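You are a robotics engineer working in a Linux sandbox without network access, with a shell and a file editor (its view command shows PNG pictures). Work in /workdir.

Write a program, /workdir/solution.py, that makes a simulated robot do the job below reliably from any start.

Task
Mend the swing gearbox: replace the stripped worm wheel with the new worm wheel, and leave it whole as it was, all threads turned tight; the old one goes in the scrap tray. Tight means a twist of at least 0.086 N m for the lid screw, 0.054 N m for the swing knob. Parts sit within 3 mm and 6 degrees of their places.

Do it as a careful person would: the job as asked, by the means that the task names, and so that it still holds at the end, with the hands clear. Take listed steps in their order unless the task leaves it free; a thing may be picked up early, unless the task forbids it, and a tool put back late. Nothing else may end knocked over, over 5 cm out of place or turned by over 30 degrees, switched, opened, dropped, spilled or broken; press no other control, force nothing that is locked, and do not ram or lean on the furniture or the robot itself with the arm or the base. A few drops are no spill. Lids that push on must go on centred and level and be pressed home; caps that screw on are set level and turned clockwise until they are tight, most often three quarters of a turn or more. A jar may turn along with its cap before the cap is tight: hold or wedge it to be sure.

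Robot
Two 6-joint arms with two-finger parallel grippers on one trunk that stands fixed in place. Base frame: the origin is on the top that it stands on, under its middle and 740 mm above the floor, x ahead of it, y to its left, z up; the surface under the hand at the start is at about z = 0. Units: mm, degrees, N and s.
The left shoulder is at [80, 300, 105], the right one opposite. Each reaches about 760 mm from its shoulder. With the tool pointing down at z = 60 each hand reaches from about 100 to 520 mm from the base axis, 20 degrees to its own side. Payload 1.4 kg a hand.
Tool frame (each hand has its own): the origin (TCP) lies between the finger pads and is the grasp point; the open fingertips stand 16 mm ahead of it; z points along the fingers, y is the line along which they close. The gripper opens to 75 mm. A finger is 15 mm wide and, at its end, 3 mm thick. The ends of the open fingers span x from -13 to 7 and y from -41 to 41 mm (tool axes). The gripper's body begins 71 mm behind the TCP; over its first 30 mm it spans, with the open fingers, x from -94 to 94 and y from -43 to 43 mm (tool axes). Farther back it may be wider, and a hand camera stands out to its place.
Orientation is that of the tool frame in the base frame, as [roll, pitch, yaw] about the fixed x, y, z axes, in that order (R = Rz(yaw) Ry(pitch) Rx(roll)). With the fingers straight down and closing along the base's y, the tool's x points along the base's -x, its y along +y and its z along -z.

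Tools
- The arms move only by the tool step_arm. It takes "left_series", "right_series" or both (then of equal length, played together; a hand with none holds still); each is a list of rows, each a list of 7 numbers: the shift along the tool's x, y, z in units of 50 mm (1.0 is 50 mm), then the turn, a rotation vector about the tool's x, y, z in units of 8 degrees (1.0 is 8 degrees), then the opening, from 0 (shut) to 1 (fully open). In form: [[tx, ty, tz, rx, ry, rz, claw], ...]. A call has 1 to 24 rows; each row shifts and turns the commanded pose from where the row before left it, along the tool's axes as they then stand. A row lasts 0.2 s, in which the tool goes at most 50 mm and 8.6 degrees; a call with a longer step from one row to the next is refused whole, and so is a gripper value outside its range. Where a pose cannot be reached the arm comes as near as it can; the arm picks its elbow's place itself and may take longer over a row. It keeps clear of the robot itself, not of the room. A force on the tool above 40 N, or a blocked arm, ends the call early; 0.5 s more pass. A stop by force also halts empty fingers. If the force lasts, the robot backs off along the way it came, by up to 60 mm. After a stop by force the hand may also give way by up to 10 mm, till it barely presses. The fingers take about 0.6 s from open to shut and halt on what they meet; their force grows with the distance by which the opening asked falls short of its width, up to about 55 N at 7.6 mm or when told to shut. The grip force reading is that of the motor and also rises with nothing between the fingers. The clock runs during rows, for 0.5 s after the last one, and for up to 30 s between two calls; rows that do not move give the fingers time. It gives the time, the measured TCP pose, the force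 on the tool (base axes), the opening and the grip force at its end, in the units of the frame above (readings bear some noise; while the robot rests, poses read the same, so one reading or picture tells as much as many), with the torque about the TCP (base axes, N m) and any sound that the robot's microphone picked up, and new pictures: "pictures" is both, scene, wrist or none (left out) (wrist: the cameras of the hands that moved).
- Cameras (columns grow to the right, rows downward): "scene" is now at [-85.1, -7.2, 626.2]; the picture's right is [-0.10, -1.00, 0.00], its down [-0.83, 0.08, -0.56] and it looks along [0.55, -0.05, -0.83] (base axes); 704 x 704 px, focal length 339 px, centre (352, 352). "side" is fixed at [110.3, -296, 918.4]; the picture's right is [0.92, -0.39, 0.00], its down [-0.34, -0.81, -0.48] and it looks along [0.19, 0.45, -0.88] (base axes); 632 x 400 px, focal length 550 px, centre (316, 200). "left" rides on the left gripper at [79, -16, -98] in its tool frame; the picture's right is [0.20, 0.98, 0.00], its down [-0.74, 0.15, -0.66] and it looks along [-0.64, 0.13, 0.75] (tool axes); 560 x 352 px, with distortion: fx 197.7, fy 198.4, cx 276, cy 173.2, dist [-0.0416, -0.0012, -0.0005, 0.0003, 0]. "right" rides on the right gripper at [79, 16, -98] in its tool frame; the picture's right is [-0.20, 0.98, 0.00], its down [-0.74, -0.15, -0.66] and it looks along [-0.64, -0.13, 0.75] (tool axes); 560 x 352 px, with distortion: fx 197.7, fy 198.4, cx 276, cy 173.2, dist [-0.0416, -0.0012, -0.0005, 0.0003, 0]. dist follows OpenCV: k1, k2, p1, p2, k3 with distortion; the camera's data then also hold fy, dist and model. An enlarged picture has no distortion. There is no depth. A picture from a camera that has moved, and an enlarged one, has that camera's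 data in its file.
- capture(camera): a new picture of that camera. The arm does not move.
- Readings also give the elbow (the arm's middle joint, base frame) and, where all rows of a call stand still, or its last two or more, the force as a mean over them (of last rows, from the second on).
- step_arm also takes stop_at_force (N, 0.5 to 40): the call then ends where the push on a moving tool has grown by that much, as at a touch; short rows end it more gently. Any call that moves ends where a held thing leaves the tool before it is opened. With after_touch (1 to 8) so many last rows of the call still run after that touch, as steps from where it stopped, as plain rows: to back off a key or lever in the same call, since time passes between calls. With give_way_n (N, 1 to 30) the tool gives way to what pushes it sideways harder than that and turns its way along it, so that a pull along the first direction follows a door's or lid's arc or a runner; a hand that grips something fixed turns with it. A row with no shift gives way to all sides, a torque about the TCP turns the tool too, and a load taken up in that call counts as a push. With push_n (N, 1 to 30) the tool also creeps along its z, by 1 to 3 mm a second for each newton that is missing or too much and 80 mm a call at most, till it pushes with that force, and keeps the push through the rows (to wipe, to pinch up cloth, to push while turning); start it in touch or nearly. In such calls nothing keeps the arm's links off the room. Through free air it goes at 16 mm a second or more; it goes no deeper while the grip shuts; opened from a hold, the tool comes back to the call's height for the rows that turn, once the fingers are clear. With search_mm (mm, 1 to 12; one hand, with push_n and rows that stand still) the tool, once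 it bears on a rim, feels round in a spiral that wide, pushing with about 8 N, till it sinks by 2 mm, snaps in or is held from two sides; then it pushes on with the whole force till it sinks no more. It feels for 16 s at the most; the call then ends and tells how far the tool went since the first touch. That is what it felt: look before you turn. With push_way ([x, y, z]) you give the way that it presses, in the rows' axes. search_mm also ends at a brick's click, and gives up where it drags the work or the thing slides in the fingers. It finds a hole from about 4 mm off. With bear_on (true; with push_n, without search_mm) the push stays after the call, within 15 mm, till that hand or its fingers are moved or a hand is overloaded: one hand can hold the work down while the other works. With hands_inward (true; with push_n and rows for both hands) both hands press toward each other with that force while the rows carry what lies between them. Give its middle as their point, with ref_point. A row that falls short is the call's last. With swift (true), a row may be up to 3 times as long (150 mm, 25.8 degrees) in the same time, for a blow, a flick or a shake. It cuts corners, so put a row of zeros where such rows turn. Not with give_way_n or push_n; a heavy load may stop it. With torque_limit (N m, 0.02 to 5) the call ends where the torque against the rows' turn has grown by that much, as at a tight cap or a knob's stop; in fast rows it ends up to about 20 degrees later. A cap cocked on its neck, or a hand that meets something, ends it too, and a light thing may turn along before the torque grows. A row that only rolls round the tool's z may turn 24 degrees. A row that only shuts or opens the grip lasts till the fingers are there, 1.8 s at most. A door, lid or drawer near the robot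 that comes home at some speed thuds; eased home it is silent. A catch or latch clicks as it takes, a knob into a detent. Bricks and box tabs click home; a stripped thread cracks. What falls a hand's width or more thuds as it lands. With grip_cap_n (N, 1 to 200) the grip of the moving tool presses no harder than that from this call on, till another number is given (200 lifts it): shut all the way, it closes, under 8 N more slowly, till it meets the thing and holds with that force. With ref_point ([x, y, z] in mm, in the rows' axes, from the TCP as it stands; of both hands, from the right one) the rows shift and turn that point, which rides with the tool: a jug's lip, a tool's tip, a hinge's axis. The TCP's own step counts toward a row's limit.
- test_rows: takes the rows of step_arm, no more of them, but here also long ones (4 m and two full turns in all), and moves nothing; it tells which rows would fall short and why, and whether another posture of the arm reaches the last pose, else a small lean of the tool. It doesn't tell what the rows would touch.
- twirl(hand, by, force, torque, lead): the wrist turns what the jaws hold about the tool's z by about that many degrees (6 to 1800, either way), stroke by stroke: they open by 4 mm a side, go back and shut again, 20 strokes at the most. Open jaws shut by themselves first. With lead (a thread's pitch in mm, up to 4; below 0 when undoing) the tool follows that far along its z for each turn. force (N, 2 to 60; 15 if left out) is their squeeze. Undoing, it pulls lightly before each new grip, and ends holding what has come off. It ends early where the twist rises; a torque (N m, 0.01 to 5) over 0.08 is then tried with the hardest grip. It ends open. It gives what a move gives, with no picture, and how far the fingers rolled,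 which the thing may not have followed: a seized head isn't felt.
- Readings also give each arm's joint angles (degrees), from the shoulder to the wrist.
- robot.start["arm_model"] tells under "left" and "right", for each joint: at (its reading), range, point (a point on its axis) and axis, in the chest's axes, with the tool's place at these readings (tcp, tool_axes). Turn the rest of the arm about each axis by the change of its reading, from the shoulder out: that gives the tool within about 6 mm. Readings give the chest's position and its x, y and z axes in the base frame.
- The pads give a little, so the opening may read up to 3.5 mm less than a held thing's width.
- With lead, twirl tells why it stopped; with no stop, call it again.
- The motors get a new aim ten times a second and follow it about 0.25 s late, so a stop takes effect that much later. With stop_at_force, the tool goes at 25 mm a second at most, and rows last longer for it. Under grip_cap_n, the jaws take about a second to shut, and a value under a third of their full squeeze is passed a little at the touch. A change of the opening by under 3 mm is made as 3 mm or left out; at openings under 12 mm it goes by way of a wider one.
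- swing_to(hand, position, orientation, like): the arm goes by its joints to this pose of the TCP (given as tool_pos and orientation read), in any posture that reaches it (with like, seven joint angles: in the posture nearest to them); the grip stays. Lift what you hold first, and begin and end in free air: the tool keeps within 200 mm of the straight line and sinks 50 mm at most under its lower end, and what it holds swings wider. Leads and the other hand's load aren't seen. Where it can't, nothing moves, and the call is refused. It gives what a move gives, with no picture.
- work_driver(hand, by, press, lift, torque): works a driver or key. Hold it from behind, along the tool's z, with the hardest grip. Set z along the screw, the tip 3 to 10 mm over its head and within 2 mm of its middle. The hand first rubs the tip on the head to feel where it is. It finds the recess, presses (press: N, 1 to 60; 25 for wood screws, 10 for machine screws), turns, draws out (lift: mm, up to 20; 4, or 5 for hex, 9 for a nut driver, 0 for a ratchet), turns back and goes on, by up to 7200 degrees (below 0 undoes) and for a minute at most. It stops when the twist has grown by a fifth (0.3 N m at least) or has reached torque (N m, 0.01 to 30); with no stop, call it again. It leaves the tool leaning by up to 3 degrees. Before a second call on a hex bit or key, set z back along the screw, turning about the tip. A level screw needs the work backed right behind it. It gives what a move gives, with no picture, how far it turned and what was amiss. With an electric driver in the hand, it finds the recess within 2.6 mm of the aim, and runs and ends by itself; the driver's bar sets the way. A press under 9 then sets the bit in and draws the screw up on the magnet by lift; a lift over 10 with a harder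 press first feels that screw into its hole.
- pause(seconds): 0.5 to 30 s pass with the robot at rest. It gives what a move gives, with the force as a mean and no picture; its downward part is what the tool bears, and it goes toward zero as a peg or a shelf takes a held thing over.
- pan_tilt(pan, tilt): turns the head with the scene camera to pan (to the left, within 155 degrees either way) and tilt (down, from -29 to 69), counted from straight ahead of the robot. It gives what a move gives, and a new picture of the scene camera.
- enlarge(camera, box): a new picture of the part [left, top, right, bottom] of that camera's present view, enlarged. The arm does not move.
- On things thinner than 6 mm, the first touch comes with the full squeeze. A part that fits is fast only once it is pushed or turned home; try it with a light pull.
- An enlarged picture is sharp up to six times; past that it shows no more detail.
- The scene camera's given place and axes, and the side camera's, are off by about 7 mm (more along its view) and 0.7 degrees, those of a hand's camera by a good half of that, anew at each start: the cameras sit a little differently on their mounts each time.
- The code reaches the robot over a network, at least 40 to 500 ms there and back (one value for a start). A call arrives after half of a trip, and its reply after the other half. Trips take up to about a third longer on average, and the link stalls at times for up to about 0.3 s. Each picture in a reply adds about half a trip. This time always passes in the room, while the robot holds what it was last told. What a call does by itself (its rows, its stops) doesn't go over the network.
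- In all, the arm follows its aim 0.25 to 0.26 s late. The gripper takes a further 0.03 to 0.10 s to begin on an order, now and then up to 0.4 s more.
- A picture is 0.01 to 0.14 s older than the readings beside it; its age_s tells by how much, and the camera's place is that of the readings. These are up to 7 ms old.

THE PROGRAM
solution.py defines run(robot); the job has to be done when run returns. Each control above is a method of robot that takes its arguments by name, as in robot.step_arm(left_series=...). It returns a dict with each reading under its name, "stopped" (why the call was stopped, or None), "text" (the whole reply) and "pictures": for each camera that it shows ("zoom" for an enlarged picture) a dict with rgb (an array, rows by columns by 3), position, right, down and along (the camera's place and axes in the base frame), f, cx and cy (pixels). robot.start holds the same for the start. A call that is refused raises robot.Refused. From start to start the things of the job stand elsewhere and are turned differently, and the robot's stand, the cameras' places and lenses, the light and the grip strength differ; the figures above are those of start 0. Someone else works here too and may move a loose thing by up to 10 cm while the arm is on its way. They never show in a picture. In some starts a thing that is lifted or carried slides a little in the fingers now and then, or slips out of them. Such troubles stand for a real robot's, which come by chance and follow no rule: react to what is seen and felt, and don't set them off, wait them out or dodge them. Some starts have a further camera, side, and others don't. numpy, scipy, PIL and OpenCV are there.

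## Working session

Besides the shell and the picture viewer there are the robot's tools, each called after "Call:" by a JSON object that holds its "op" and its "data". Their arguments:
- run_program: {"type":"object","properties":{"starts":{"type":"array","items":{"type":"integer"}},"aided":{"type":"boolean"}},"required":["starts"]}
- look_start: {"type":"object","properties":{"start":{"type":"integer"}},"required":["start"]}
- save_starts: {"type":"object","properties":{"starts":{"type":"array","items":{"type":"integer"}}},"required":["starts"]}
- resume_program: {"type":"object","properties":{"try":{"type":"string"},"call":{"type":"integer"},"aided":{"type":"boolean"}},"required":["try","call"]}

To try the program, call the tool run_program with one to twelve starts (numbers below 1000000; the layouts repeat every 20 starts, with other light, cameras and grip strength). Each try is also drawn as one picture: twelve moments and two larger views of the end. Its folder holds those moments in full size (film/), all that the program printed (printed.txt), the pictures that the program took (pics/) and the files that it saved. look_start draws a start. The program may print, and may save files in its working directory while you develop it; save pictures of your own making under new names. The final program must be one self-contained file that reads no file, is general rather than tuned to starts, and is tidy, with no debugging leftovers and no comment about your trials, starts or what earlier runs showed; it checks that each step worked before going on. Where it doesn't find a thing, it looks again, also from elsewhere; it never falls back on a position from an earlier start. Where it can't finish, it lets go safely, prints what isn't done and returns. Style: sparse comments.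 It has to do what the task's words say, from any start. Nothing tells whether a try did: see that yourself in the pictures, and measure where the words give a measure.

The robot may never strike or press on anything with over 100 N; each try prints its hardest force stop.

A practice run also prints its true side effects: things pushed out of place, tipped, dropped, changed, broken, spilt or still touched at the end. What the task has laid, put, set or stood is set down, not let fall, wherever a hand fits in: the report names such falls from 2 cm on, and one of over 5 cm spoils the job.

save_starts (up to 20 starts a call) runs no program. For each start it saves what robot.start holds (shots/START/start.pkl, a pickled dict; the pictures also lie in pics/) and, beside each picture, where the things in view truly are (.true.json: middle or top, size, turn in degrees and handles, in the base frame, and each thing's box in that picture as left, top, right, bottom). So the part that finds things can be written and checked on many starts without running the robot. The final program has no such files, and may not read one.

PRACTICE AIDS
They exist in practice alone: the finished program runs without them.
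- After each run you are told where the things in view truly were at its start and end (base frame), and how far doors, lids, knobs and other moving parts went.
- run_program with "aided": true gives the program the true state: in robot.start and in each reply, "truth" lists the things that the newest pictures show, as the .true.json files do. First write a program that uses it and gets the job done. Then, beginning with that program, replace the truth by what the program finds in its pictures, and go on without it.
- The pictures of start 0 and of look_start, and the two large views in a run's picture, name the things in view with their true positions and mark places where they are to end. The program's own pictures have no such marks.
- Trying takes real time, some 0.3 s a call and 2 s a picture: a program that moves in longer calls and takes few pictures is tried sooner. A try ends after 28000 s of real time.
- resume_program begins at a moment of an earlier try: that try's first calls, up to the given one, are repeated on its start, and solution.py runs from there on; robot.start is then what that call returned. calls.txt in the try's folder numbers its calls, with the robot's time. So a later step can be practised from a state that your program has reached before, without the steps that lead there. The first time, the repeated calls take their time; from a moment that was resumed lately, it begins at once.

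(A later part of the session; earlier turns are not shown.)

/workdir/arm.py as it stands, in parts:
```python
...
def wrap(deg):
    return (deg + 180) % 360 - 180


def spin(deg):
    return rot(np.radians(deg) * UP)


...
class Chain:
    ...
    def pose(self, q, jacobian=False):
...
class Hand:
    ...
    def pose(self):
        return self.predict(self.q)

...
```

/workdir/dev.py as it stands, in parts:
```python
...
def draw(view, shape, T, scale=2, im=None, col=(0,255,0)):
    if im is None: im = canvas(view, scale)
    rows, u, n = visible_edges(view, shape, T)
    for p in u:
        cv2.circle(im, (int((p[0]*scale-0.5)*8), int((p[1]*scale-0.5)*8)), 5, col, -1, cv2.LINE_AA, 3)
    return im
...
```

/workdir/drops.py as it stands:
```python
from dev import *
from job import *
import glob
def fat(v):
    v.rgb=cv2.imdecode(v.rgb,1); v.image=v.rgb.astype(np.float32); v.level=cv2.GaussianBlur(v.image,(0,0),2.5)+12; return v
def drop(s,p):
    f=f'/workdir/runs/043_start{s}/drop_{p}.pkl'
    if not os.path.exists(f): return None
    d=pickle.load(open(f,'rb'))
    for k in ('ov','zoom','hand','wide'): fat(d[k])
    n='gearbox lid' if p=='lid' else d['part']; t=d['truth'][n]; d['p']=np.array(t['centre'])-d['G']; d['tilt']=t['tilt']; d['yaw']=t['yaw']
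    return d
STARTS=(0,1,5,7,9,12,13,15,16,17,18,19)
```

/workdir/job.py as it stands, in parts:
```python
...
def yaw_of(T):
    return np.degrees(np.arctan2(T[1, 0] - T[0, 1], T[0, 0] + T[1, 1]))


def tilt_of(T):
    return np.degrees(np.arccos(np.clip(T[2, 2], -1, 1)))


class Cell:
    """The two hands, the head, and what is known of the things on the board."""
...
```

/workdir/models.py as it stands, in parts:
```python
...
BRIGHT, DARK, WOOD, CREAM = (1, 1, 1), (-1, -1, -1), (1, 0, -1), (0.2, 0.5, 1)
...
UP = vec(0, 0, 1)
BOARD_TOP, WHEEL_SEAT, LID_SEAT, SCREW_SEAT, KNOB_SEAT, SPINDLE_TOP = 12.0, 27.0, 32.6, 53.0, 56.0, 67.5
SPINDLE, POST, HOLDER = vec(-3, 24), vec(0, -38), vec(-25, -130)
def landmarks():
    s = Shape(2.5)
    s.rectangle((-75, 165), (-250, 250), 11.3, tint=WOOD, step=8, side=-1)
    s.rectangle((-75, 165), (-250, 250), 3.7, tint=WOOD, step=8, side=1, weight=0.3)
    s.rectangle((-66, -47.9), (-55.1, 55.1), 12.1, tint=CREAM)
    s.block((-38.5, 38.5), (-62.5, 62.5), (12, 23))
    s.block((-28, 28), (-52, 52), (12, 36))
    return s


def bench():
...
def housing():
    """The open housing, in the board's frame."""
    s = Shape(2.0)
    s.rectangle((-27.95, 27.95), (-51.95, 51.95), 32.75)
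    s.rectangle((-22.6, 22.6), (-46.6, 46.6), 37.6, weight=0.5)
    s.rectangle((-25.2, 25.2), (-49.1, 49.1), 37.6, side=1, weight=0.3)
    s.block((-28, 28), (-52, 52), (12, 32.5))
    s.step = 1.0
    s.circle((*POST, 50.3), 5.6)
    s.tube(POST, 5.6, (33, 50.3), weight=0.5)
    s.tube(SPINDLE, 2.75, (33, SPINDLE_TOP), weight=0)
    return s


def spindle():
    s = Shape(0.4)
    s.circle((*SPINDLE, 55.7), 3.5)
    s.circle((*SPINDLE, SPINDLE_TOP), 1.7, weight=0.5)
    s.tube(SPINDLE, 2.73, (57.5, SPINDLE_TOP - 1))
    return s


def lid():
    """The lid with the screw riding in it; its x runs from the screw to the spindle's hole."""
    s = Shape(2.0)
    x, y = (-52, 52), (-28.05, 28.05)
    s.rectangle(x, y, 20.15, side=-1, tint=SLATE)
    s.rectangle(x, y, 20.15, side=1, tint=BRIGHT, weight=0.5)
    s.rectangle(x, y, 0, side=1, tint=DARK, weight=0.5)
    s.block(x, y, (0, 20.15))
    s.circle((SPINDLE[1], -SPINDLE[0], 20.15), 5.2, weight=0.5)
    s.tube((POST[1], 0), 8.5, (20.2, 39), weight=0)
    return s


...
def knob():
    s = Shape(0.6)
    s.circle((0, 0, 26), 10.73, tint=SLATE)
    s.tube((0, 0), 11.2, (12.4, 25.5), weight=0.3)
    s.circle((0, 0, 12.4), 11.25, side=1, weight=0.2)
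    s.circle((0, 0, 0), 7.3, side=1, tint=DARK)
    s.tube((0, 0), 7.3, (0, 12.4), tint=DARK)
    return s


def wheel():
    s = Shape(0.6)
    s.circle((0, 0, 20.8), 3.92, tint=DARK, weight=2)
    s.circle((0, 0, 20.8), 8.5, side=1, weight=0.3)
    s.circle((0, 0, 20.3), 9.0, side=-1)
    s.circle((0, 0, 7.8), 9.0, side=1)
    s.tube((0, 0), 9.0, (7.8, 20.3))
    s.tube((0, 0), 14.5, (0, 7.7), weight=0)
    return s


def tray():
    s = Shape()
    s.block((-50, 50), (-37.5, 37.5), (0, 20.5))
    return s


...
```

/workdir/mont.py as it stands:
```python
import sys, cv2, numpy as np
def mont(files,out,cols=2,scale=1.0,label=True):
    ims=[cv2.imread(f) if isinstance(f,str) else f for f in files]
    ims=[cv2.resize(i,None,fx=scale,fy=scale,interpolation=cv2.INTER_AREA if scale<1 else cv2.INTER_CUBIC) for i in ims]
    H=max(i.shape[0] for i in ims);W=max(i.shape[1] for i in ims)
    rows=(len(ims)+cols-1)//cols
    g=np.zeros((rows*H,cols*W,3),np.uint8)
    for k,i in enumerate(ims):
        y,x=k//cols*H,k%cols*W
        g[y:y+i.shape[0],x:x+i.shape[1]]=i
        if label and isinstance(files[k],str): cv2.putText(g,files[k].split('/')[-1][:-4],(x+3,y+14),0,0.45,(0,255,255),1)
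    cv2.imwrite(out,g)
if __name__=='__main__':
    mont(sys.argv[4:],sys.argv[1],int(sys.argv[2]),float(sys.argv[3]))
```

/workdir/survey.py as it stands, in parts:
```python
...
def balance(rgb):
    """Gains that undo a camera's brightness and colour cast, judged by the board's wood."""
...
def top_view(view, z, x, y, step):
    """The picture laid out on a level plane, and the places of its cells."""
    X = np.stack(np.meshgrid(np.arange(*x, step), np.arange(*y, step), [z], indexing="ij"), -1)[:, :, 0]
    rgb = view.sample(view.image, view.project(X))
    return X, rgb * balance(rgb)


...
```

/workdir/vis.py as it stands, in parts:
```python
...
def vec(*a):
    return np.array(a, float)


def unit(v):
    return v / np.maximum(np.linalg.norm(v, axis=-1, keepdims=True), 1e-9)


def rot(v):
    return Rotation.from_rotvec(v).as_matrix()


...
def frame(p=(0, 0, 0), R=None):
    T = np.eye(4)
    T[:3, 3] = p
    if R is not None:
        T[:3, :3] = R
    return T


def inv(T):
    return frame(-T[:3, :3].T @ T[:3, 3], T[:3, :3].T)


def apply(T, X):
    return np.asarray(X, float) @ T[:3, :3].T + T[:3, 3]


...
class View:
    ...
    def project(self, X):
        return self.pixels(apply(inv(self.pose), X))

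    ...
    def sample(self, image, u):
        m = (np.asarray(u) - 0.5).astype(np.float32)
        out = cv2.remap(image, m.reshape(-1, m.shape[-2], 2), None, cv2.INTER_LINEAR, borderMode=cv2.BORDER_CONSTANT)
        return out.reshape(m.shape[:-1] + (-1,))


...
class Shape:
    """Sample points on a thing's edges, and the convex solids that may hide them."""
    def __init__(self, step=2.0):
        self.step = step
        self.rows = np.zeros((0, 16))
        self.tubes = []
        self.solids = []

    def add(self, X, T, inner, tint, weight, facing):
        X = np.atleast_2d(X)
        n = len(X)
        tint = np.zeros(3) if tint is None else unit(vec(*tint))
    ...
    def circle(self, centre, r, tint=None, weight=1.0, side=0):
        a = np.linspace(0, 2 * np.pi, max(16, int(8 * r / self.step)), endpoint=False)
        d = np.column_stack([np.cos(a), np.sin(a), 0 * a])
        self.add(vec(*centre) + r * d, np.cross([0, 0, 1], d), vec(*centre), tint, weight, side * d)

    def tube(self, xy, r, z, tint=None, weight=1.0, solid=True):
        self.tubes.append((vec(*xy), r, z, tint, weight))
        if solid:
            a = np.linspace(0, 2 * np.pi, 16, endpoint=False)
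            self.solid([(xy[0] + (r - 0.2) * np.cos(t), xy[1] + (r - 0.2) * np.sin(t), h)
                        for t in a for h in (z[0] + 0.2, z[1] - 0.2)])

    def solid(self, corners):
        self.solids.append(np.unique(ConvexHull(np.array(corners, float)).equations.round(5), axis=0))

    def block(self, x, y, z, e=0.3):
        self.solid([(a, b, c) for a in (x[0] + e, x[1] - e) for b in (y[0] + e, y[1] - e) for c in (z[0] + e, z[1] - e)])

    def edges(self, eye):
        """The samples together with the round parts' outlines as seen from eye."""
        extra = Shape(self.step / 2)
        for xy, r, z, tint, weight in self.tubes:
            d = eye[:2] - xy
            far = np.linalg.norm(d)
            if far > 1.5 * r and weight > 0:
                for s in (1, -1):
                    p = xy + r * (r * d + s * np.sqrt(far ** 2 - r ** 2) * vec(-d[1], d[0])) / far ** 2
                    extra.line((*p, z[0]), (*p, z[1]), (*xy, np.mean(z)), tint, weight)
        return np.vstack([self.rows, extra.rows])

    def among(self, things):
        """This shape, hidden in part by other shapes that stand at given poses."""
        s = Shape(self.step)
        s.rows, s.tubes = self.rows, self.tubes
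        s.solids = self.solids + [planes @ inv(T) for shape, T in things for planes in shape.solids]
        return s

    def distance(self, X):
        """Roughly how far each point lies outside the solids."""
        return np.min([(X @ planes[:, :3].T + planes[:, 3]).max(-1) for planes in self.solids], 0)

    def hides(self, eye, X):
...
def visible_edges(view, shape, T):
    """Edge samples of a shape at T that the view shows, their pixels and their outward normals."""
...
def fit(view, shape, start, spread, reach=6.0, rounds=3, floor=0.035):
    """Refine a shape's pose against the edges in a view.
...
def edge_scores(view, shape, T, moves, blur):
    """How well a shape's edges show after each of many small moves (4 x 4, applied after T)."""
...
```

View /tmp/m.png

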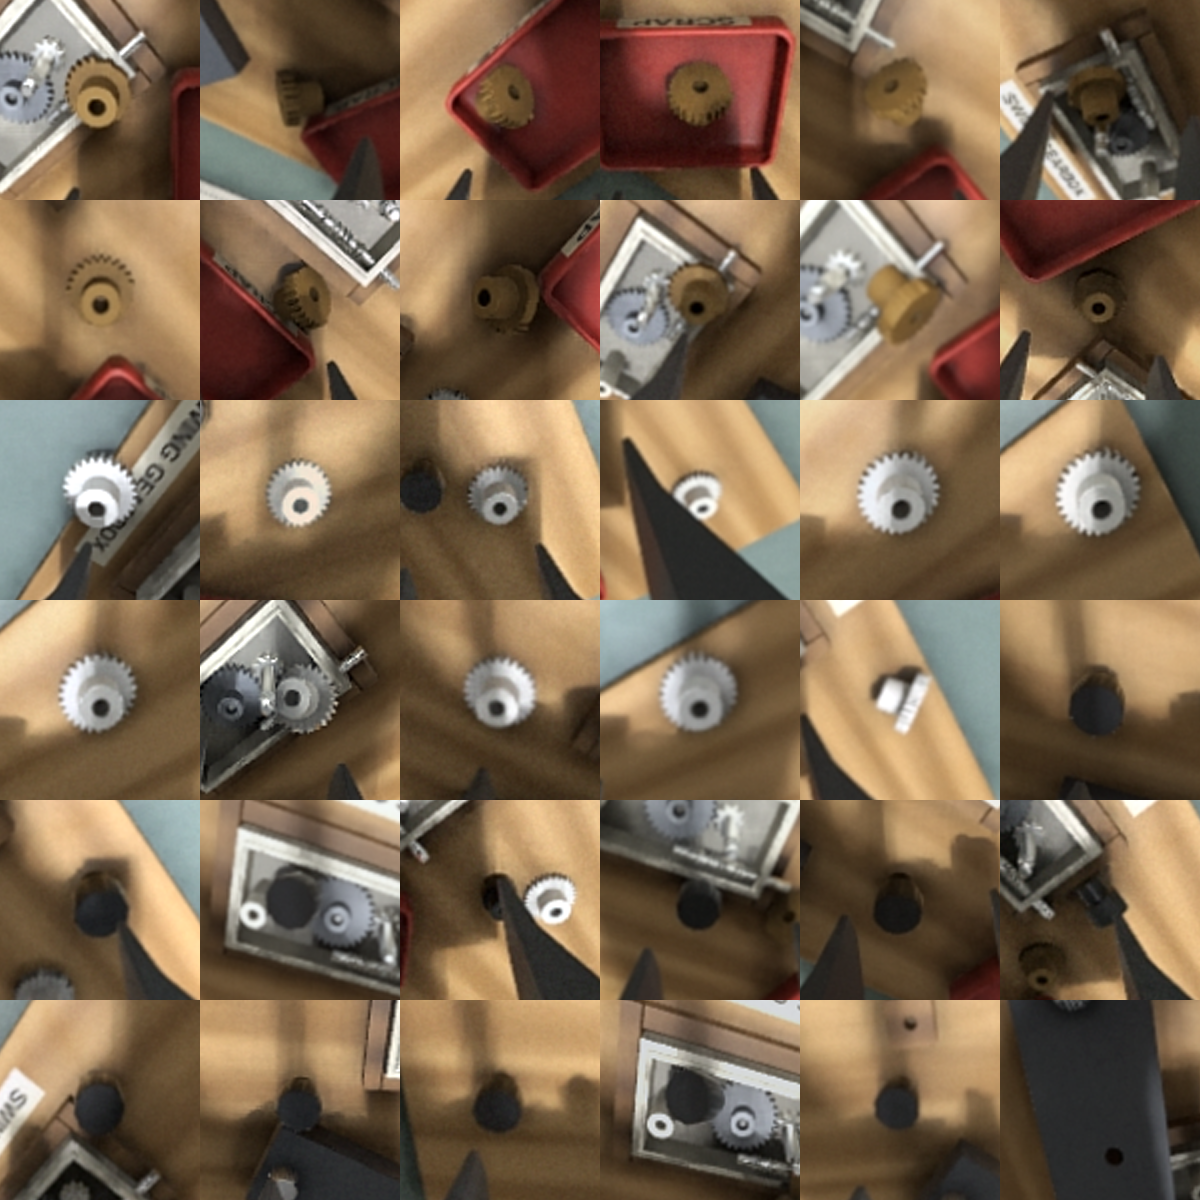

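```bash
cd /workdir && cp models.py models_b1.py && cp survey.py survey_b1.py && python3 - <<'E'
def sub(f,a,b):
    s=open(f).read(); assert s.count(a)==1,(f,a,s.count(a)); open(f,'w').write(s.replace(a,b))
sub('vis.py','''        self.solids = []

''','''        self.solids = []
        self.bores = []
        self.skin = np.zeros((0, 3))

''')
sub('vis.py','''    def tube(self, xy''','''    def bore(self, centre, r, facing, **how):
        self.bores.append((vec(*centre), r, facing))
        self.circle(centre, r, **how)

    def tube(self, xy''')
sub('vis.py','''        self.solids.append(np.unique(ConvexHull(np.array(corners, float)).equations.round(5), axis=0))
''','''        self.skin = np.vstack([self.skin, corners])
        self.solids.append(np.unique(ConvexHull(np.array(corners, float)).equations.round(5), axis=0))
''')
sub('vis.py','''    def edges(self, eye):''','''    def walls(self, x, y, thick, z):
        for k in (1, -1):
            self.block(sorted((k * x, k * (x - thick))), (-y, y), z)
            self.block((-x, x), sorted((k * y, k * (y - thick))), z)

    def edges(self, eye):''')
sub('models.py','''    s.block((-38.5, 38.5), (-62.5, 62.5), (12, 23))
    s.block((-28, 28), (-52, 52), (12, 36))
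''','''    s.block((-38.5, 38.5), (-62.5, 62.5), (12, 23))
''')
sub('models.py','''    s.block((-28, 28), (-52, 52), (12, 32.5))
''','''    s.walls(28, 52, 5.4, (12, 32.5))
    s.walls(25.2, 49.1, 2.6, (30, 37.5))
    s.block((9, 19), (0, 46), (20, 34))
''')
sub('models.py','''def spindle():
    s = Shape(0.4)
    s.circle((*SPINDLE, 55.7), 3.5)
    s.circle((*SPINDLE, SPINDLE_TOP), 1.7, weight=0.5)
    s.tube(SPINDLE, 2.73, (57.5, SPINDLE_TOP - 1))
    return s
''','''def ground():
    s = Shape()
    s.block((-600, 600), (-900, 900), (-50, 0), 0)
    s.block((-75, 165), (-250, 250), (0, BOARD_TOP), 0)
    return s
''')
sub('models.py','''    s.circle((SPINDLE[1], -SPINDLE[0], 20.15), 5.2, weight=0.5)
''','''    s.bore((SPINDLE[1], -SPINDLE[0], 20.15), 5.2, 1, weight=0.5)
    s.skin = np.array([(a, b, c) for a in np.linspace(*x, 27) for b in np.linspace(*y, 15) for c in (0, 20)])
''')
sub('models.py','''    s.tube((0, 0), 7.3, (0, 12.4), tint=DARK)
''','''    s.tube((0, 0), 7.3, (0, 12.4), tint=DARK)
    s.bore((0, 0, 0), 3.2, -1, weight=0.2)
''')
sub('models.py','''    s.circle((0, 0, 20.8), 3.92, tint=DARK, weight=2)
''','''    s.bore((0, 0, 20.8), 3.92, 1, tint=DARK, weight=2)
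    s.bore((0, 0, 0), 3.92, -1, tint=DARK, weight=2)
''')
sub('models.py','''    s.tube((0, 0), 14.5, (0, 7.7), weight=0)''','''    s.tube((0, 0), 15.3, (0, 7.7), weight=0)''')
sub('models.py','''    s.block((-50, 50), (-37.5, 37.5), (0, 20.5))''','''    s.block((-50, 50), (-37.5, 37.5), (0, 4))
    s.walls(50, 37.5, 4, (0, 20.5))''')
E
cat > loose.py <<'E'
from survey import *


def likeness(rgb, colour):
    """From -1 to 1, how much each pixel of a balanced picture looks like a colour."""
    def ramp(v, no, yes):
        return np.clip((v - no) / (yes - no), 0, 1)
    r, g, b = np.moveaxis(rgb + 1.0, -1, 0)
    g, b = g / r, b / r
    neutral = ramp(b, 0.68, 0.82) * ramp(g - b, 0.2, 0.12) * ramp(g, 1.11, 1.07)
    if colour == "white":
        return neutral * (1 + ramp(r, 130, 240)) * ramp(r, 50, 100) - 1
    if colour == "black":
        return ramp(r, 85, 58) * (1.4 + 0.6 * neutral) * ramp(g, 0.5, 0.65) - 1
    if colour == "slate":
        return ramp(b, 0.75, 0.9) * ramp(g, 1.13, 1.09) * ramp(r, 165, 130) * (1 + ramp(b - g, -0.01, 0.04) * ramp(r, 50, 70)) - 1
    return ramp(g, 0.6, 0.68) * (1.2 * ramp(b, 0.54, 0.49) + 0.8 * ramp(r + 400 * b, 390, 340)) * ramp(b, 0.7, 0.6) - 1


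def facing(view, p, reach, step):
    """A square of points round p that faces the camera."""
    ray = unit(p - view.pose[:3, 3])
    right = unit(np.cross(view.pose[:3, 1], ray))
    n = int(reach / step)
    g = np.arange(-n, n + 1) * step
    return p + g[None, :, None] * right + g[:, None, None] * np.cross(ray, right)


def attitudes(part):
    """Rotations in which a fallen part may lie, each with a small bonus if a flat top bears it so."""
    if not part.round:
        tilts = [(a, b) for a in (-32, -24, -16, -8, 0, 8, 16, 24, 32) for b in (-16, -8, 0, 8, 16)]
        return [(spin(yaw) @ rot(np.radians([a, b, 0])), 0.02 * (a == b == 0)) for yaw in range(0, 360, 10) for a, b in tilts]
    return [(spin(yaw) @ rot(vec(0, np.radians(tilt), 0)), 0.04 * (tilt in part.rests))
            for tilt in sorted({*range(0, 181, 12), *part.rests})
            for yaw in np.linspace(0, 360, 1 + int(30 * np.sin(np.radians(tilt))), endpoint=False)]


def settle(part, R, eye, p, room):
    """Pose on the ray from eye through p at which a part, turned by R, comes to lie on something."""
    middle = R @ (part.half[2] * UP)
    skin = part.shape.skin @ R.T - middle
    places = eye + (p - eye) * ((np.arange(85, 0, -1.0) - eye[2]) / (p - eye)[2])[:, None]
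    depth = np.maximum(-room.distance(places[:, None] + skin), 0).max(1)
    free = np.flatnonzero(depth < 0.8)
    return frame(places[free[-1] if len(free) else 0] - middle, R)


def locate(view, part, p, room, turns):
    """Best pose of a part that lies near p in one of the given attitudes, and how well it matches."""
    eye, size = view.pose[:3, 3], np.linalg.norm(part.half)
    step = size / 24
    wide, narrow = facing(view, p, 1.1 * size + 14 + size / 4, step), facing(view, p, 1.1 * size, step)
    rgb = view.sample(cv2.GaussianBlur(view.image, (0, 0), 1.0), view.project(wide)) * view.gains
    body = likeness(rgb, part.colour).astype(np.float32)
    shown = np.median(rgb[..., 0][body > 0.3]) if (body > 0.3).any() else 100.0
    dark = np.clip(4 * (0.62 - rgb[..., 0] / shown), -1, 1).astype(np.float32)
    n, found = len(narrow), []
    for R, bonus in turns:
        T = frame(p - R @ (part.half[2] * UP), R)
        o = apply(inv(T), eye)
        rays = apply(inv(T), narrow.reshape(-1, 3)) - o
        inside = part.shape.hides(o, o + 2 * rays).reshape(n, n).astype(np.float32)
        hole = np.zeros((n, n), np.float32)
        for centre, r, side in part.shape.bores:
            if (o - centre)[2] * side > 0:
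                hole += (np.linalg.norm(o + rays * (centre - o)[2] / rays[:, 2:] - centre, axis=1) < r).reshape(n, n)
        ring = cv2.dilate(inside, np.ones((5, 5))) - inside
        rim = cv2.dilate(hole, np.ones((3, 3))) - hole
        score = cv2.matchTemplate(body, inside - hole - 0.5 * ring, cv2.TM_CCORR) + 2 * cv2.matchTemplate(dark, hole - 0.5 * rim * inside, cv2.TM_CCORR) + rim.sum() * -1.0
        i, j = np.unravel_index(score.argmax(), score.shape)
        found.append((score[i, j] * step ** 2 / part.area + bonus, R, wide[i + n // 2, j + n // 2]))
    best = []
    for score, R, q in sorted(found, key=lambda f: -f[0])[:25]:
        T = settle(part, R, eye, q, room)
        shifts = facing(view, q, 2.1, 0.7).reshape(-1, 3) - q
        edges = edge_scores(view, part.shape, T, np.array([frame(d) for d in shifts]), 1.0)
        best.append((score + W * edges.max(), frame(shifts[edges.argmax()]) @ T, score, edges.max()))
    return max(best, key=lambda f: f[0])
W=3
E
cat > t24.py <<'E'
from drops import *
import loose, sys, time
from loose import *
from mont import mont
c=Cell(None)
c.knob.rests,c.old.rests,c.new.rests=(0,90,180),(0,117,180),(0,117,180); c.old.colour='brass'
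c.knob.area,c.old.area,c.new.area,c.lid.area=520,800,800,6500
ims=[]
rng=np.random.default_rng(0)
for p,part in (('stripped',c.old),('new',c.new),('swing',c.knob),('lid',c.lid)):
    if p not in sys.argv: continue
    for s in STARTS:
        d=drop(s,p)
        if d is None: continue
        v=d['zoom']; ov=d['ov']; X=top_view(ov,12,(-70,160),(-240,240),3.0)[0]; v.gains=balance(ov.sample(ov.image,ov.project(X))); v.covers=[]
        room=bench().among([(ground(),np.eye(4)),(housing(),d['box']),(c.tray.shape,d['poses']['scrap tray'])])
        t0=time.time(); sc,T,s1,s2=locate(v,part,d['p']+rng.normal(0,3,3),room,attitudes(part))
        e=d['p']-apply(T,part.half[2]*UP)
        print(p,s,e.round(0),d['tilt'],round(tilt_of(T)),'' if part.round else round(wrap(d['yaw']+180-yaw_of(T))),f'{s1:.2f} {s2:.3f} {time.time()-t0:.0f}s')
        im=draw(v,part.shape,T,1); r=100 if part.round else 220; u=v.project(d['p']).astype(int).clip(r,704-r)
        ev=((likeness(v.image*v.gains,part.colour)+1)*127).astype(np.uint8)
        ims+=[cv2.resize(a[u[1]-r:u[1]+r,u[0]-r:u[0]+r],(200,200),interpolation=cv2.INTER_AREA) for a in (im,np.dstack([ev]*3))]
mont(ims,'/tmp/m.png',8,1.0)
E
python3 t24.py stripped new
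```

```text
stripped 0 [-0. -0.  2.] 0 0  0.58 0.178 1s
stripped 1 [ 5. -1. -0.] 117 96  0.50 0.161 1s
stripped 5 [-2. -2.  0.] 117 117  0.67 0.116 1s
stripped 7 [-1. -0.  1.] 117 117  0.94 0.192 1s
stripped 9 [-2. -0.  1.] 117 117  0.87 0.152 1s
stripped 12 [ 3. -1. -4.] 29 24  0.87 0.149 1s
stripped 13 [ 0. -0.  1.] 0 0  0.83 0.183 1s
stripped 15 [-1.  0. -1.] 117 117  0.91 0.197 1s
stripped 16 [-4. -4.  8.] 54 117  0.86 0.193 1s
stripped 17 [-1.  0.  2.] 0 0  0.55 0.170 1s
stripped 18 [ 1. -0. -2.] 116 117  0.49 0.149 1s
stripped 19 [ 0. -0.  1.] 0 0  0.73 0.174 1s
new 0 [-7. -1. 14.] 0 180  0.75 0.200 1s
new 1 [-0. -0.  1.] 0 0  0.82 0.172 1s
new 7 [-0. -0.  2.] 0 0  0.87 0.157 1s
new 9 [-0.  0.  1.] 0 0  0.85 0.169 1s
new 12 [ 0. -0.  2.] 0 0  0.79 0.146 1s
new 13 [0. 0. 1.] 0 0  0.85 0.161 1s
new 15 [0. 0. 2.] 0 0  0.85 0.164 1s
new 16 [-5.  0. -1.] 35 117  0.78 0.188 1s
new 17 [ 0. -0.  2.] 0 0  0.82 0.172 1s
new 18 [-0.  1.  1.] 0 0  0.87 0.170 1s
new 19 [-1. -1.  1.] 117 117  0.90 0.196 1s
```

View /tmp/m.png

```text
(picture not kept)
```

```bash
cd /workdir && python3 - <<'E'
def sub(f,a,b):
    s=open(f).read(); assert s.count(a)==1,(f,a,s.count(a)); open(f,'w').write(s.replace(a,b))
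sub('loose.py','''        best.append((score + W * edges.max(), frame(shifts[edges.argmax()]) @ T, score, edges.max()))''',
'''        amount = visible_edges(view, part.shape, T)[0][:, 12].sum() / part.shape.rows[:, 12].sum()
        best.append((score + W * amount * (edges.max() - 0.08), frame(shifts[edges.argmax()]) @ T, score, amount * (edges.max() - 0.08)))''')
sub('loose.py','W=3','W=6')
sub('loose.py','[:25]','[:40]')
sub('loose.py','np.arange(85, 0, -1.0)','np.arange(85, 0, -0.7)')
sub('loose.py','depth < 0.8','depth < 0.05')
E
python3 t24.py stripped new | cut -c1-60 | paste - -; python3 t24.py swing lid
```

```text
stripped 0 [-0.  0.  2.] 0 0  0.58 0.065 2s	stripped 1 [ 5. -1. -1.] 117 96  0.50 0.054 2s
stripped 5 [ 11.   2. -16.] 117 117  0.67 0.022 2s	stripped 7 [-1. -0.  1.] 117 117  0.94 0.027 2s
stripped 9 [-1. -0. -0.] 117 117  0.87 0.021 2s	stripped 12 [ 4. -1. -4.] 29 24  0.87 0.046 2s
stripped 13 [ 1. -0.  0.] 0 0  0.83 0.069 2s	stripped 15 [-1.  0. -1.] 117 117  0.91 0.027 1s
stripped 16 [ 1. -1.  1.] 54 48  0.87 0.064 2s	stripped 17 [ 1.  0. -2.] 0 0  0.55 0.060 2s
stripped 18 [ 1. -0. -2.] 116 117  0.49 0.046 2s	stripped 19 [ 1. -0. -0.] 0 0  0.73 0.063 2s
new 0 [ 1. -1.  0.] 0 0  0.77 0.051 2s	new 1 [ 1. -0.  1.] 0 0  0.82 0.062 2s
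new 7 [ 0. -0.  1.] 0 0  0.87 0.052 2s	new 9 [0. 0. 1.] 0 0  0.85 0.060 2s
new 12 [ 1. -0.  1.] 0 0  0.79 0.044 1s	new 13 [1. 0. 1.] 0 0  0.85 0.055 2s
new 15 [1. 0. 1.] 0 0  0.85 0.057 2s	new 16 [ 3.  0. -4.] 35 36  0.71 0.049 2s
new 17 [ 1. -0.  1.] 0 0  0.82 0.061 2s	new 18 [0. 1. 1.] 0 0  0.87 0.060 2s
new 19 [-0. -1.  0.] 117 117  0.90 0.030 2s	
swing 0 [ 1. -0.  1.] 0 0  0.77 0.065 2s
swing 1 [ 1. -0.  1.] 0 0  0.78 0.060 2s
swing 5 [ 1.  1. -1.] 15 12  0.93 0.055 2s
swing 7 [ 4. -1. -1.] 180 12  0.66 0.061 2s
swing 9 [-8.  3. 10.] 0 12  0.86 0.058 2s
swing 12 [ 0. -0.  1.] 0 0  0.76 0.068 2s
swing 13 [ 0. -1.  0.] 72 72  0.60 0.043 2s
swing 15 [1. 1. 1.] 0 0  0.73 0.066 2s
swing 16 [ 0. -1.  1.] 0 0  0.78 0.031 2s
swing 17 [1. 0. 0.] 0 0  0.82 0.068 2s
swing 18 [ 0. -2. -3.] 30 36  1.00 0.050 2s
swing 19 [ 1. -1.  1.] 0 0  0.80 0.060 2s
lid 0 [ 5. -0. -7.] 15 8 6 0.66 0.015 11s
lid 1 [ 5. -4. -9.] 25 25 -6 0.74 0.015 11s
lid 5 [-1. -0.  1.] 0 0 0 0.64 0.059 11s
lid 7 [  7.  -0. -17.] 0 25 172 0.73 0.004 11s
lid 9 [-1.  0.  0.] 0 0 -1 0.62 0.059 11s
lid 12 [-2.  0.  1.] 0 0 -2 0.61 0.018 11s
lid 13 [-1.  0.  1.] 0 0 -1 0.65 0.036 11s
lid 15 [ 1. -1. -1.] 24 24 -1 0.76 0.028 11s
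lid 16 [ 4. -2. -7.] 0 8 -5 0.65 0.033 11s
lid 17 [  6.  -2. -17.] 0 25 -174 0.79 0.001 8s
lid 18 [-0.  1.  0.] 0 0 -1 0.67 0.043 8s
lid 19 [ 6. -1. -7.] 25 24 2 0.74 0.017 8s
```

View /tmp/m.png

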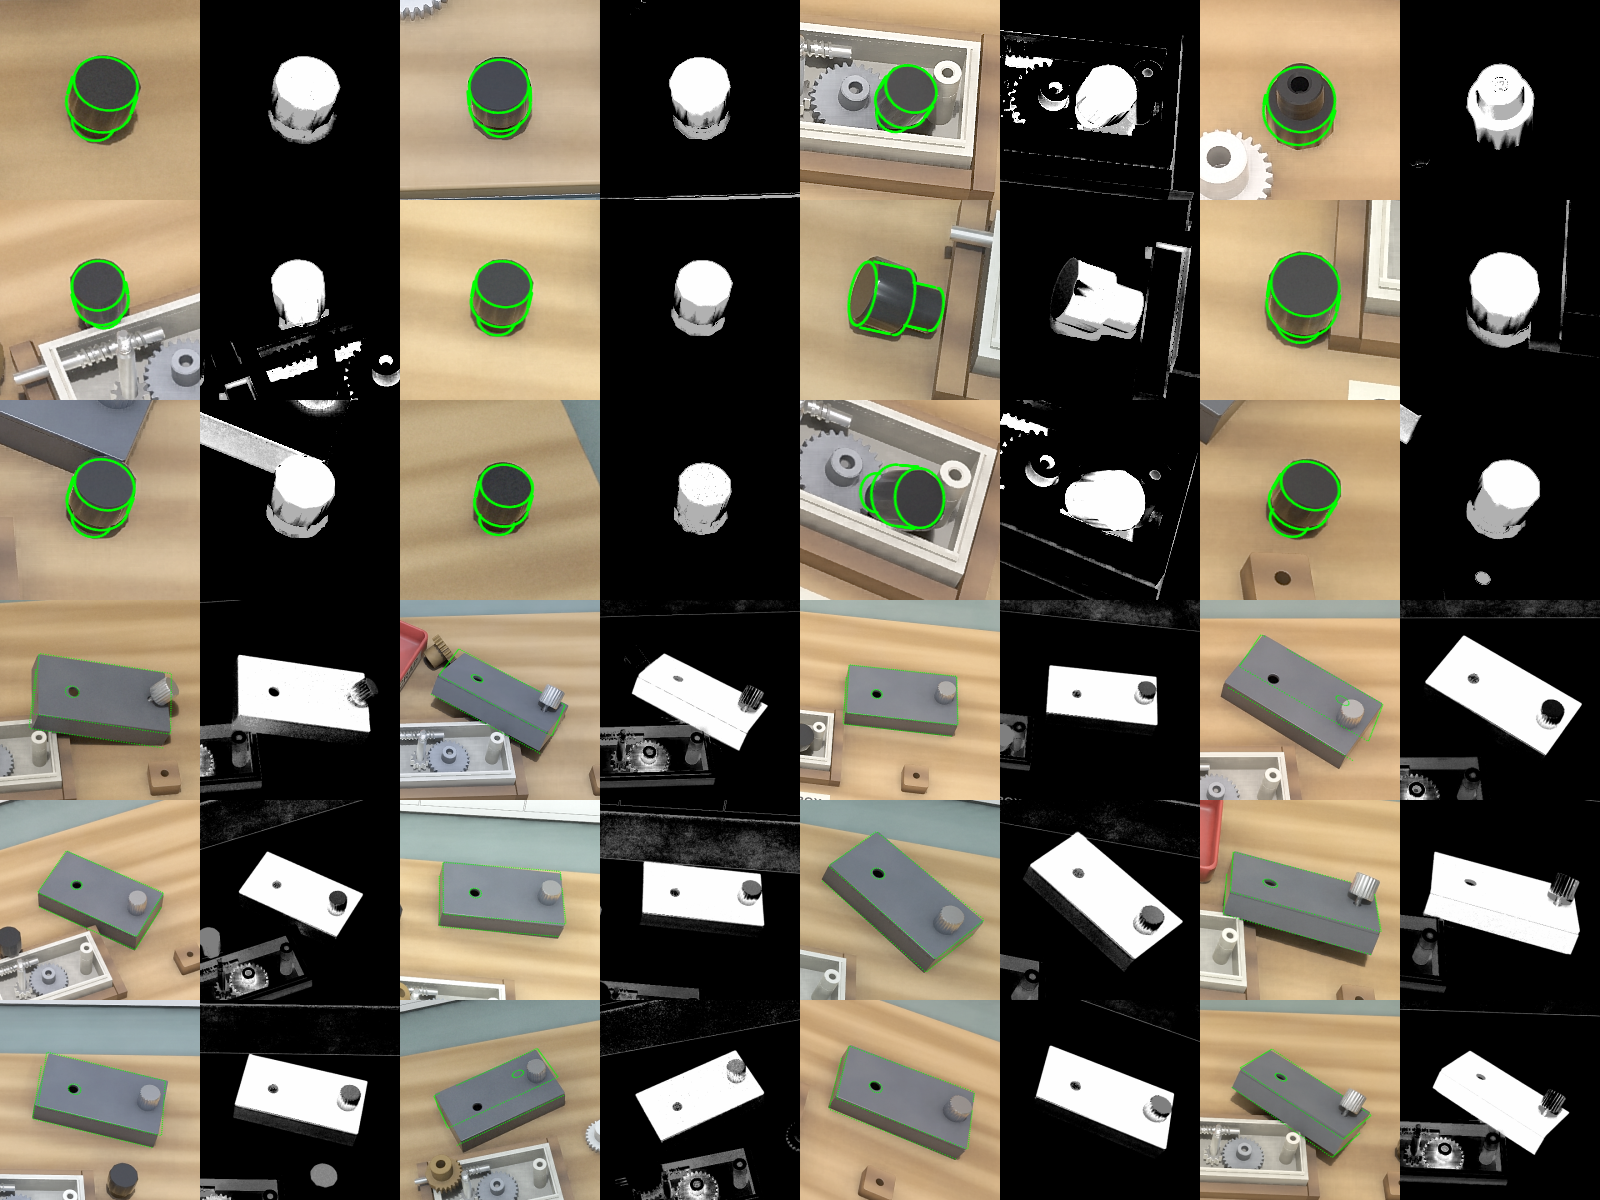

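```bash
cd /workdir && python3 - <<'E'
s=open('loose.py').read()
i=s.index('def settle')
s=s[:i]+'''def settle(part, R, eye, p, room):
    """Pose on the ray from eye through p at which a part, turned by R, comes to lie on something."""
    middle = R @ (part.half[2] * UP)
    skin = part.shape.skin @ R.T - middle
    places = eye + (p - eye) * ((np.arange(6, 85, 0.7) - eye[2]) / (p - eye)[2])[:, None]
    overlap = np.clip(0.3 - room.distance(places[:, None] + skin), 0, 2).sum(1)
    return frame(places[(places[:, 2] + K * overlap).argmin()] - middle, R)


def templates(part, T, eye, points):
    """The part's outline and its bore at T, as masks over a square of points."""
    o, n = apply(inv(T), eye), len(points)
    rays = apply(inv(T), points.reshape(-1, 3)) - o
    hole = np.zeros(n * n, bool)
    for centre, r, side in part.shape.bores:
        if (o - centre)[2] * side > 0:
            hole |= np.linalg.norm(o + rays * (centre - o)[2] / rays[:, 2:] - centre, axis=1) < r
    return [m.reshape(n, n).astype(np.float32) for m in (part.shape.hides(o, o + 2 * rays), hole)]


def locate(view, part, p, room, turns):
    """Best pose of a part that lies near p in one of the given attitudes, and how well it matches."""
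    eye, size = view.pose[:3, 3], np.linalg.norm(part.half)
    step = size / 22
    wide, narrow = facing(view, p, 1.35 * size + 14, step), facing(view, p, 1.1 * size, step)
    rgb = view.sample(cv2.GaussianBlur(view.image, (0, 0), 1.0), view.project(wide)) * view.gains
    body = likeness(rgb, part.colour).astype(np.float32)
    shown = np.median(rgb[..., 0][body > 0.3]) if (body > 0.3).any() else 100.0
    dark = np.clip(2.5 * (0.9 - rgb[..., 0] / shown), 0, 1).astype(np.float32)
    n, rough = len(narrow), []
    for R, bonus in turns:
        inside, hole = templates(part, frame(p - R @ (part.half[2] * UP), R), eye, narrow)
        ring, rim = (cv2.dilate(m, np.ones((5, 5))) - m for m in (inside, hole))
        score = cv2.matchTemplate(body, inside - hole - 0.5 * ring, cv2.TM_CCORR) * step ** 2 / part.area + bonus
        if hole.any():
            weight = 0.3 * min(1, hole.sum() * step ** 2 / 25)
            score += weight * (cv2.matchTemplate(dark, hole / hole.sum() - rim / rim.sum(), cv2.TM_CCORR) - 0.2)
        i, j = np.unravel_index(score.argmax(), score.shape)
        rough.append((score[i, j], R, wide[i + n // 2, j + n // 2]))
    fine = []
    for score, R, q in sorted(rough, key=lambda f: -f[0])[:30]:
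        spread = (1.5, 1.5, 1.5, 3, 3, 0.1) if part.round else (5, 5, 5, 4, 4, 4)
        T, share, _ = fit(view, part.shape, settle(part, R, eye, q, room), spread, reach=6 if part.round else 14)
        amount = visible_edges(view, part.shape, T)[0][:, 12].sum() / part.shape.rows[:, 12].sum()
        fine.append((score + W * amount * (share - 0.4), T, score, amount * (share - 0.4)))
    score, T,a,b = max(fine, key=lambda f: f[0])
    return score, settle(part, T[:3, :3], eye, apply(T, part.half[2] * UP), room) if part.round else T, a,b
W=1;K=1.0
'''
s=s.replace('''        return ramp(b, 0.75, 0.9) * ramp(g, 1.13, 1.09) * ramp(r, 165, 130) * (1 + ramp(b - g, -0.01, 0.04) * ramp(r, 50, 70)) - 1''',
'''        return ramp(g, 1.13, 1.09) * ramp(g, 0.6, 0.7) * ramp(r, 150, 120) * (1 + ramp(b - g, -0.01, 0.04) * ramp(r, 50, 70)) - 1''')
open('loose.py','w').write(s)
def sub(f,a,b):
    s=open(f).read(); assert s.count(a)==1,(f,a,s.count(a)); open(f,'w').write(s.replace(a,b))
sub('models.py','''    s.skin = np.array([(a, b, c) for a in np.linspace(*x, 27) for b in np.linspace(*y, 15) for c in (0, 20)])
''','''    s.skin = s.rows[:, :3]
''')
sub('vis.py','''            a = np.linspace(0, 2 * np.pi, 16, endpoint=False)
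            self.solid([(xy[0] + (r - 0.2) * np.cos(t), xy[1] + (r - 0.2) * np.sin(t), h)
                        for t in a for h in (z[0] + 0.2, z[1] - 0.2)])
''','''            a = np.linspace(0, 2 * np.pi, 16, endpoint=False)
            self.solid([(xy[0] + k * (r - 0.2) * np.cos(t), xy[1] + k * (r - 0.2) * np.sin(t), h)
                        for t in a for k in (1, 0.75, 0.5) for h in np.linspace(z[0] + 0.2, z[1] - 0.2, 3)])
''')
sub('models.py','''    s.bore((0, 0, 0), 3.2, -1, weight=0.2)''','''    s.bore((0, 0, 0), 3.2, -1, tint=DARK)''')
E
python3 t24.py stripped new swing lid | cut -c1-60 | paste - - 
```

```text
stripped 0 [-0.  0.  2.] 0 1  0.71 0.298 2s	stripped 1 [ 4. -3. -3.] 117 91  0.58 0.115 2s
stripped 5 [-2. -2.  0.] 117 119  0.68 0.014 2s	stripped 7 [-1. -0.  1.] 117 116  1.06 0.134 2s
stripped 9 [-1. -0.  1.] 117 116  0.93 0.123 2s	stripped 12 [ 2. -1. -2.] 29 31  0.97 0.297 2s
stripped 13 [ 1. -0.  0.] 0 0  0.98 0.347 2s	stripped 15 [-1.  0. -1.] 117 115  1.05 0.132 2s
stripped 16 [ 0. -1.  1.] 54 53  0.98 0.236 2s	stripped 17 [ 1. -0. -2.] 0 0  0.65 0.264 2s
stripped 18 [ 1.  0. -1.] 116 105  0.56 0.100 2s	stripped 19 [ 1. -0.  0.] 0 0  0.84 0.325 2s
new 0 [ 1. -0.  0.] 0 1  0.90 0.233 2s	new 1 [ 1. -0.  0.] 0 0  1.00 0.294 2s
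new 7 [ 0. -0.  0.] 0 1  1.01 0.227 2s	new 9 [0. 0. 0.] 0 1  0.98 0.276 2s
new 12 [0. 0. 0.] 0 1  0.94 0.216 2s	new 13 [0. 0. 0.] 0 1  1.02 0.240 2s
new 15 [0. 0. 0.] 0 1  0.99 0.266 2s	new 16 [ 3.  0. -5.] 35 34  0.85 0.306 2s
new 17 [ 1. -0.  0.] 0 0  0.96 0.243 2s	new 18 [0. 1. 0.] 0 1  1.01 0.279 2s
new 19 [ 0. -0.  1.] 117 116  1.02 0.150 2s	swing 0 [ 1.  0. -1.] 0 1  0.78 0.159 2s
swing 1 [ 1.  1. -1.] 0 13  0.77 0.135 2s	swing 5 [ 2.  1. -2.] 15 14  0.97 0.140 2s
swing 7 [ 1. -0.  0.] 180 179  0.83 0.123 2s	swing 9 [-9.  2. 10.] 0 14  0.88 0.130 2s
swing 12 [ 0.  0. -1.] 0 0  0.77 0.203 2s	swing 13 [ 0. -1.  0.] 72 73  0.62 0.181 2s
swing 15 [-6.  1. -2.] 0 34  0.77 0.089 2s	swing 16 [ 0. -1. -1.] 0 3  0.77 0.050 2s
swing 17 [ 1. -0. -1.] 0 1  0.84 0.178 2s	swing 18 [ 2. -0. -2.] 30 29  1.02 0.330 2s
swing 19 [-0. -0.  2.] 0 91  0.88 0.094 2s	lid 0 [ 0. -0. -1.] 15 15 0 0.86 0.147 5s
lid 1 [ 6. -1. -8.] 25 25 -1 0.85 0.109 5s	lid 5 [ 0. -0. -1.] 0 1 0 0.96 0.259 5s
lid 7 [-0. -0. -1.] 0 1 0 0.94 0.253 5s	lid 9 [ 1. -0. -1.] 0 0 0 0.91 0.264 5s
lid 12 [-0. -0. -0.] 0 1 0 0.93 0.261 4s	lid 13 [ 0. -0. -1.] 0 0 1 0.93 0.259 4s
lid 15 [ 2. -1. -1.] 24 23 -1 0.79 0.134 4s	lid 16 [ 0. -0. -1.] 0 0 0 0.95 0.279 5s
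lid 17 [-0.  0. -1.] 0 1 0 0.96 0.268 5s	lid 18 [ 0.  0. -1.] 0 1 0 1.00 0.268 5s
lid 19 [ 7. -1. -9.] 25 25 -1 0.88 0.116 5s	
```

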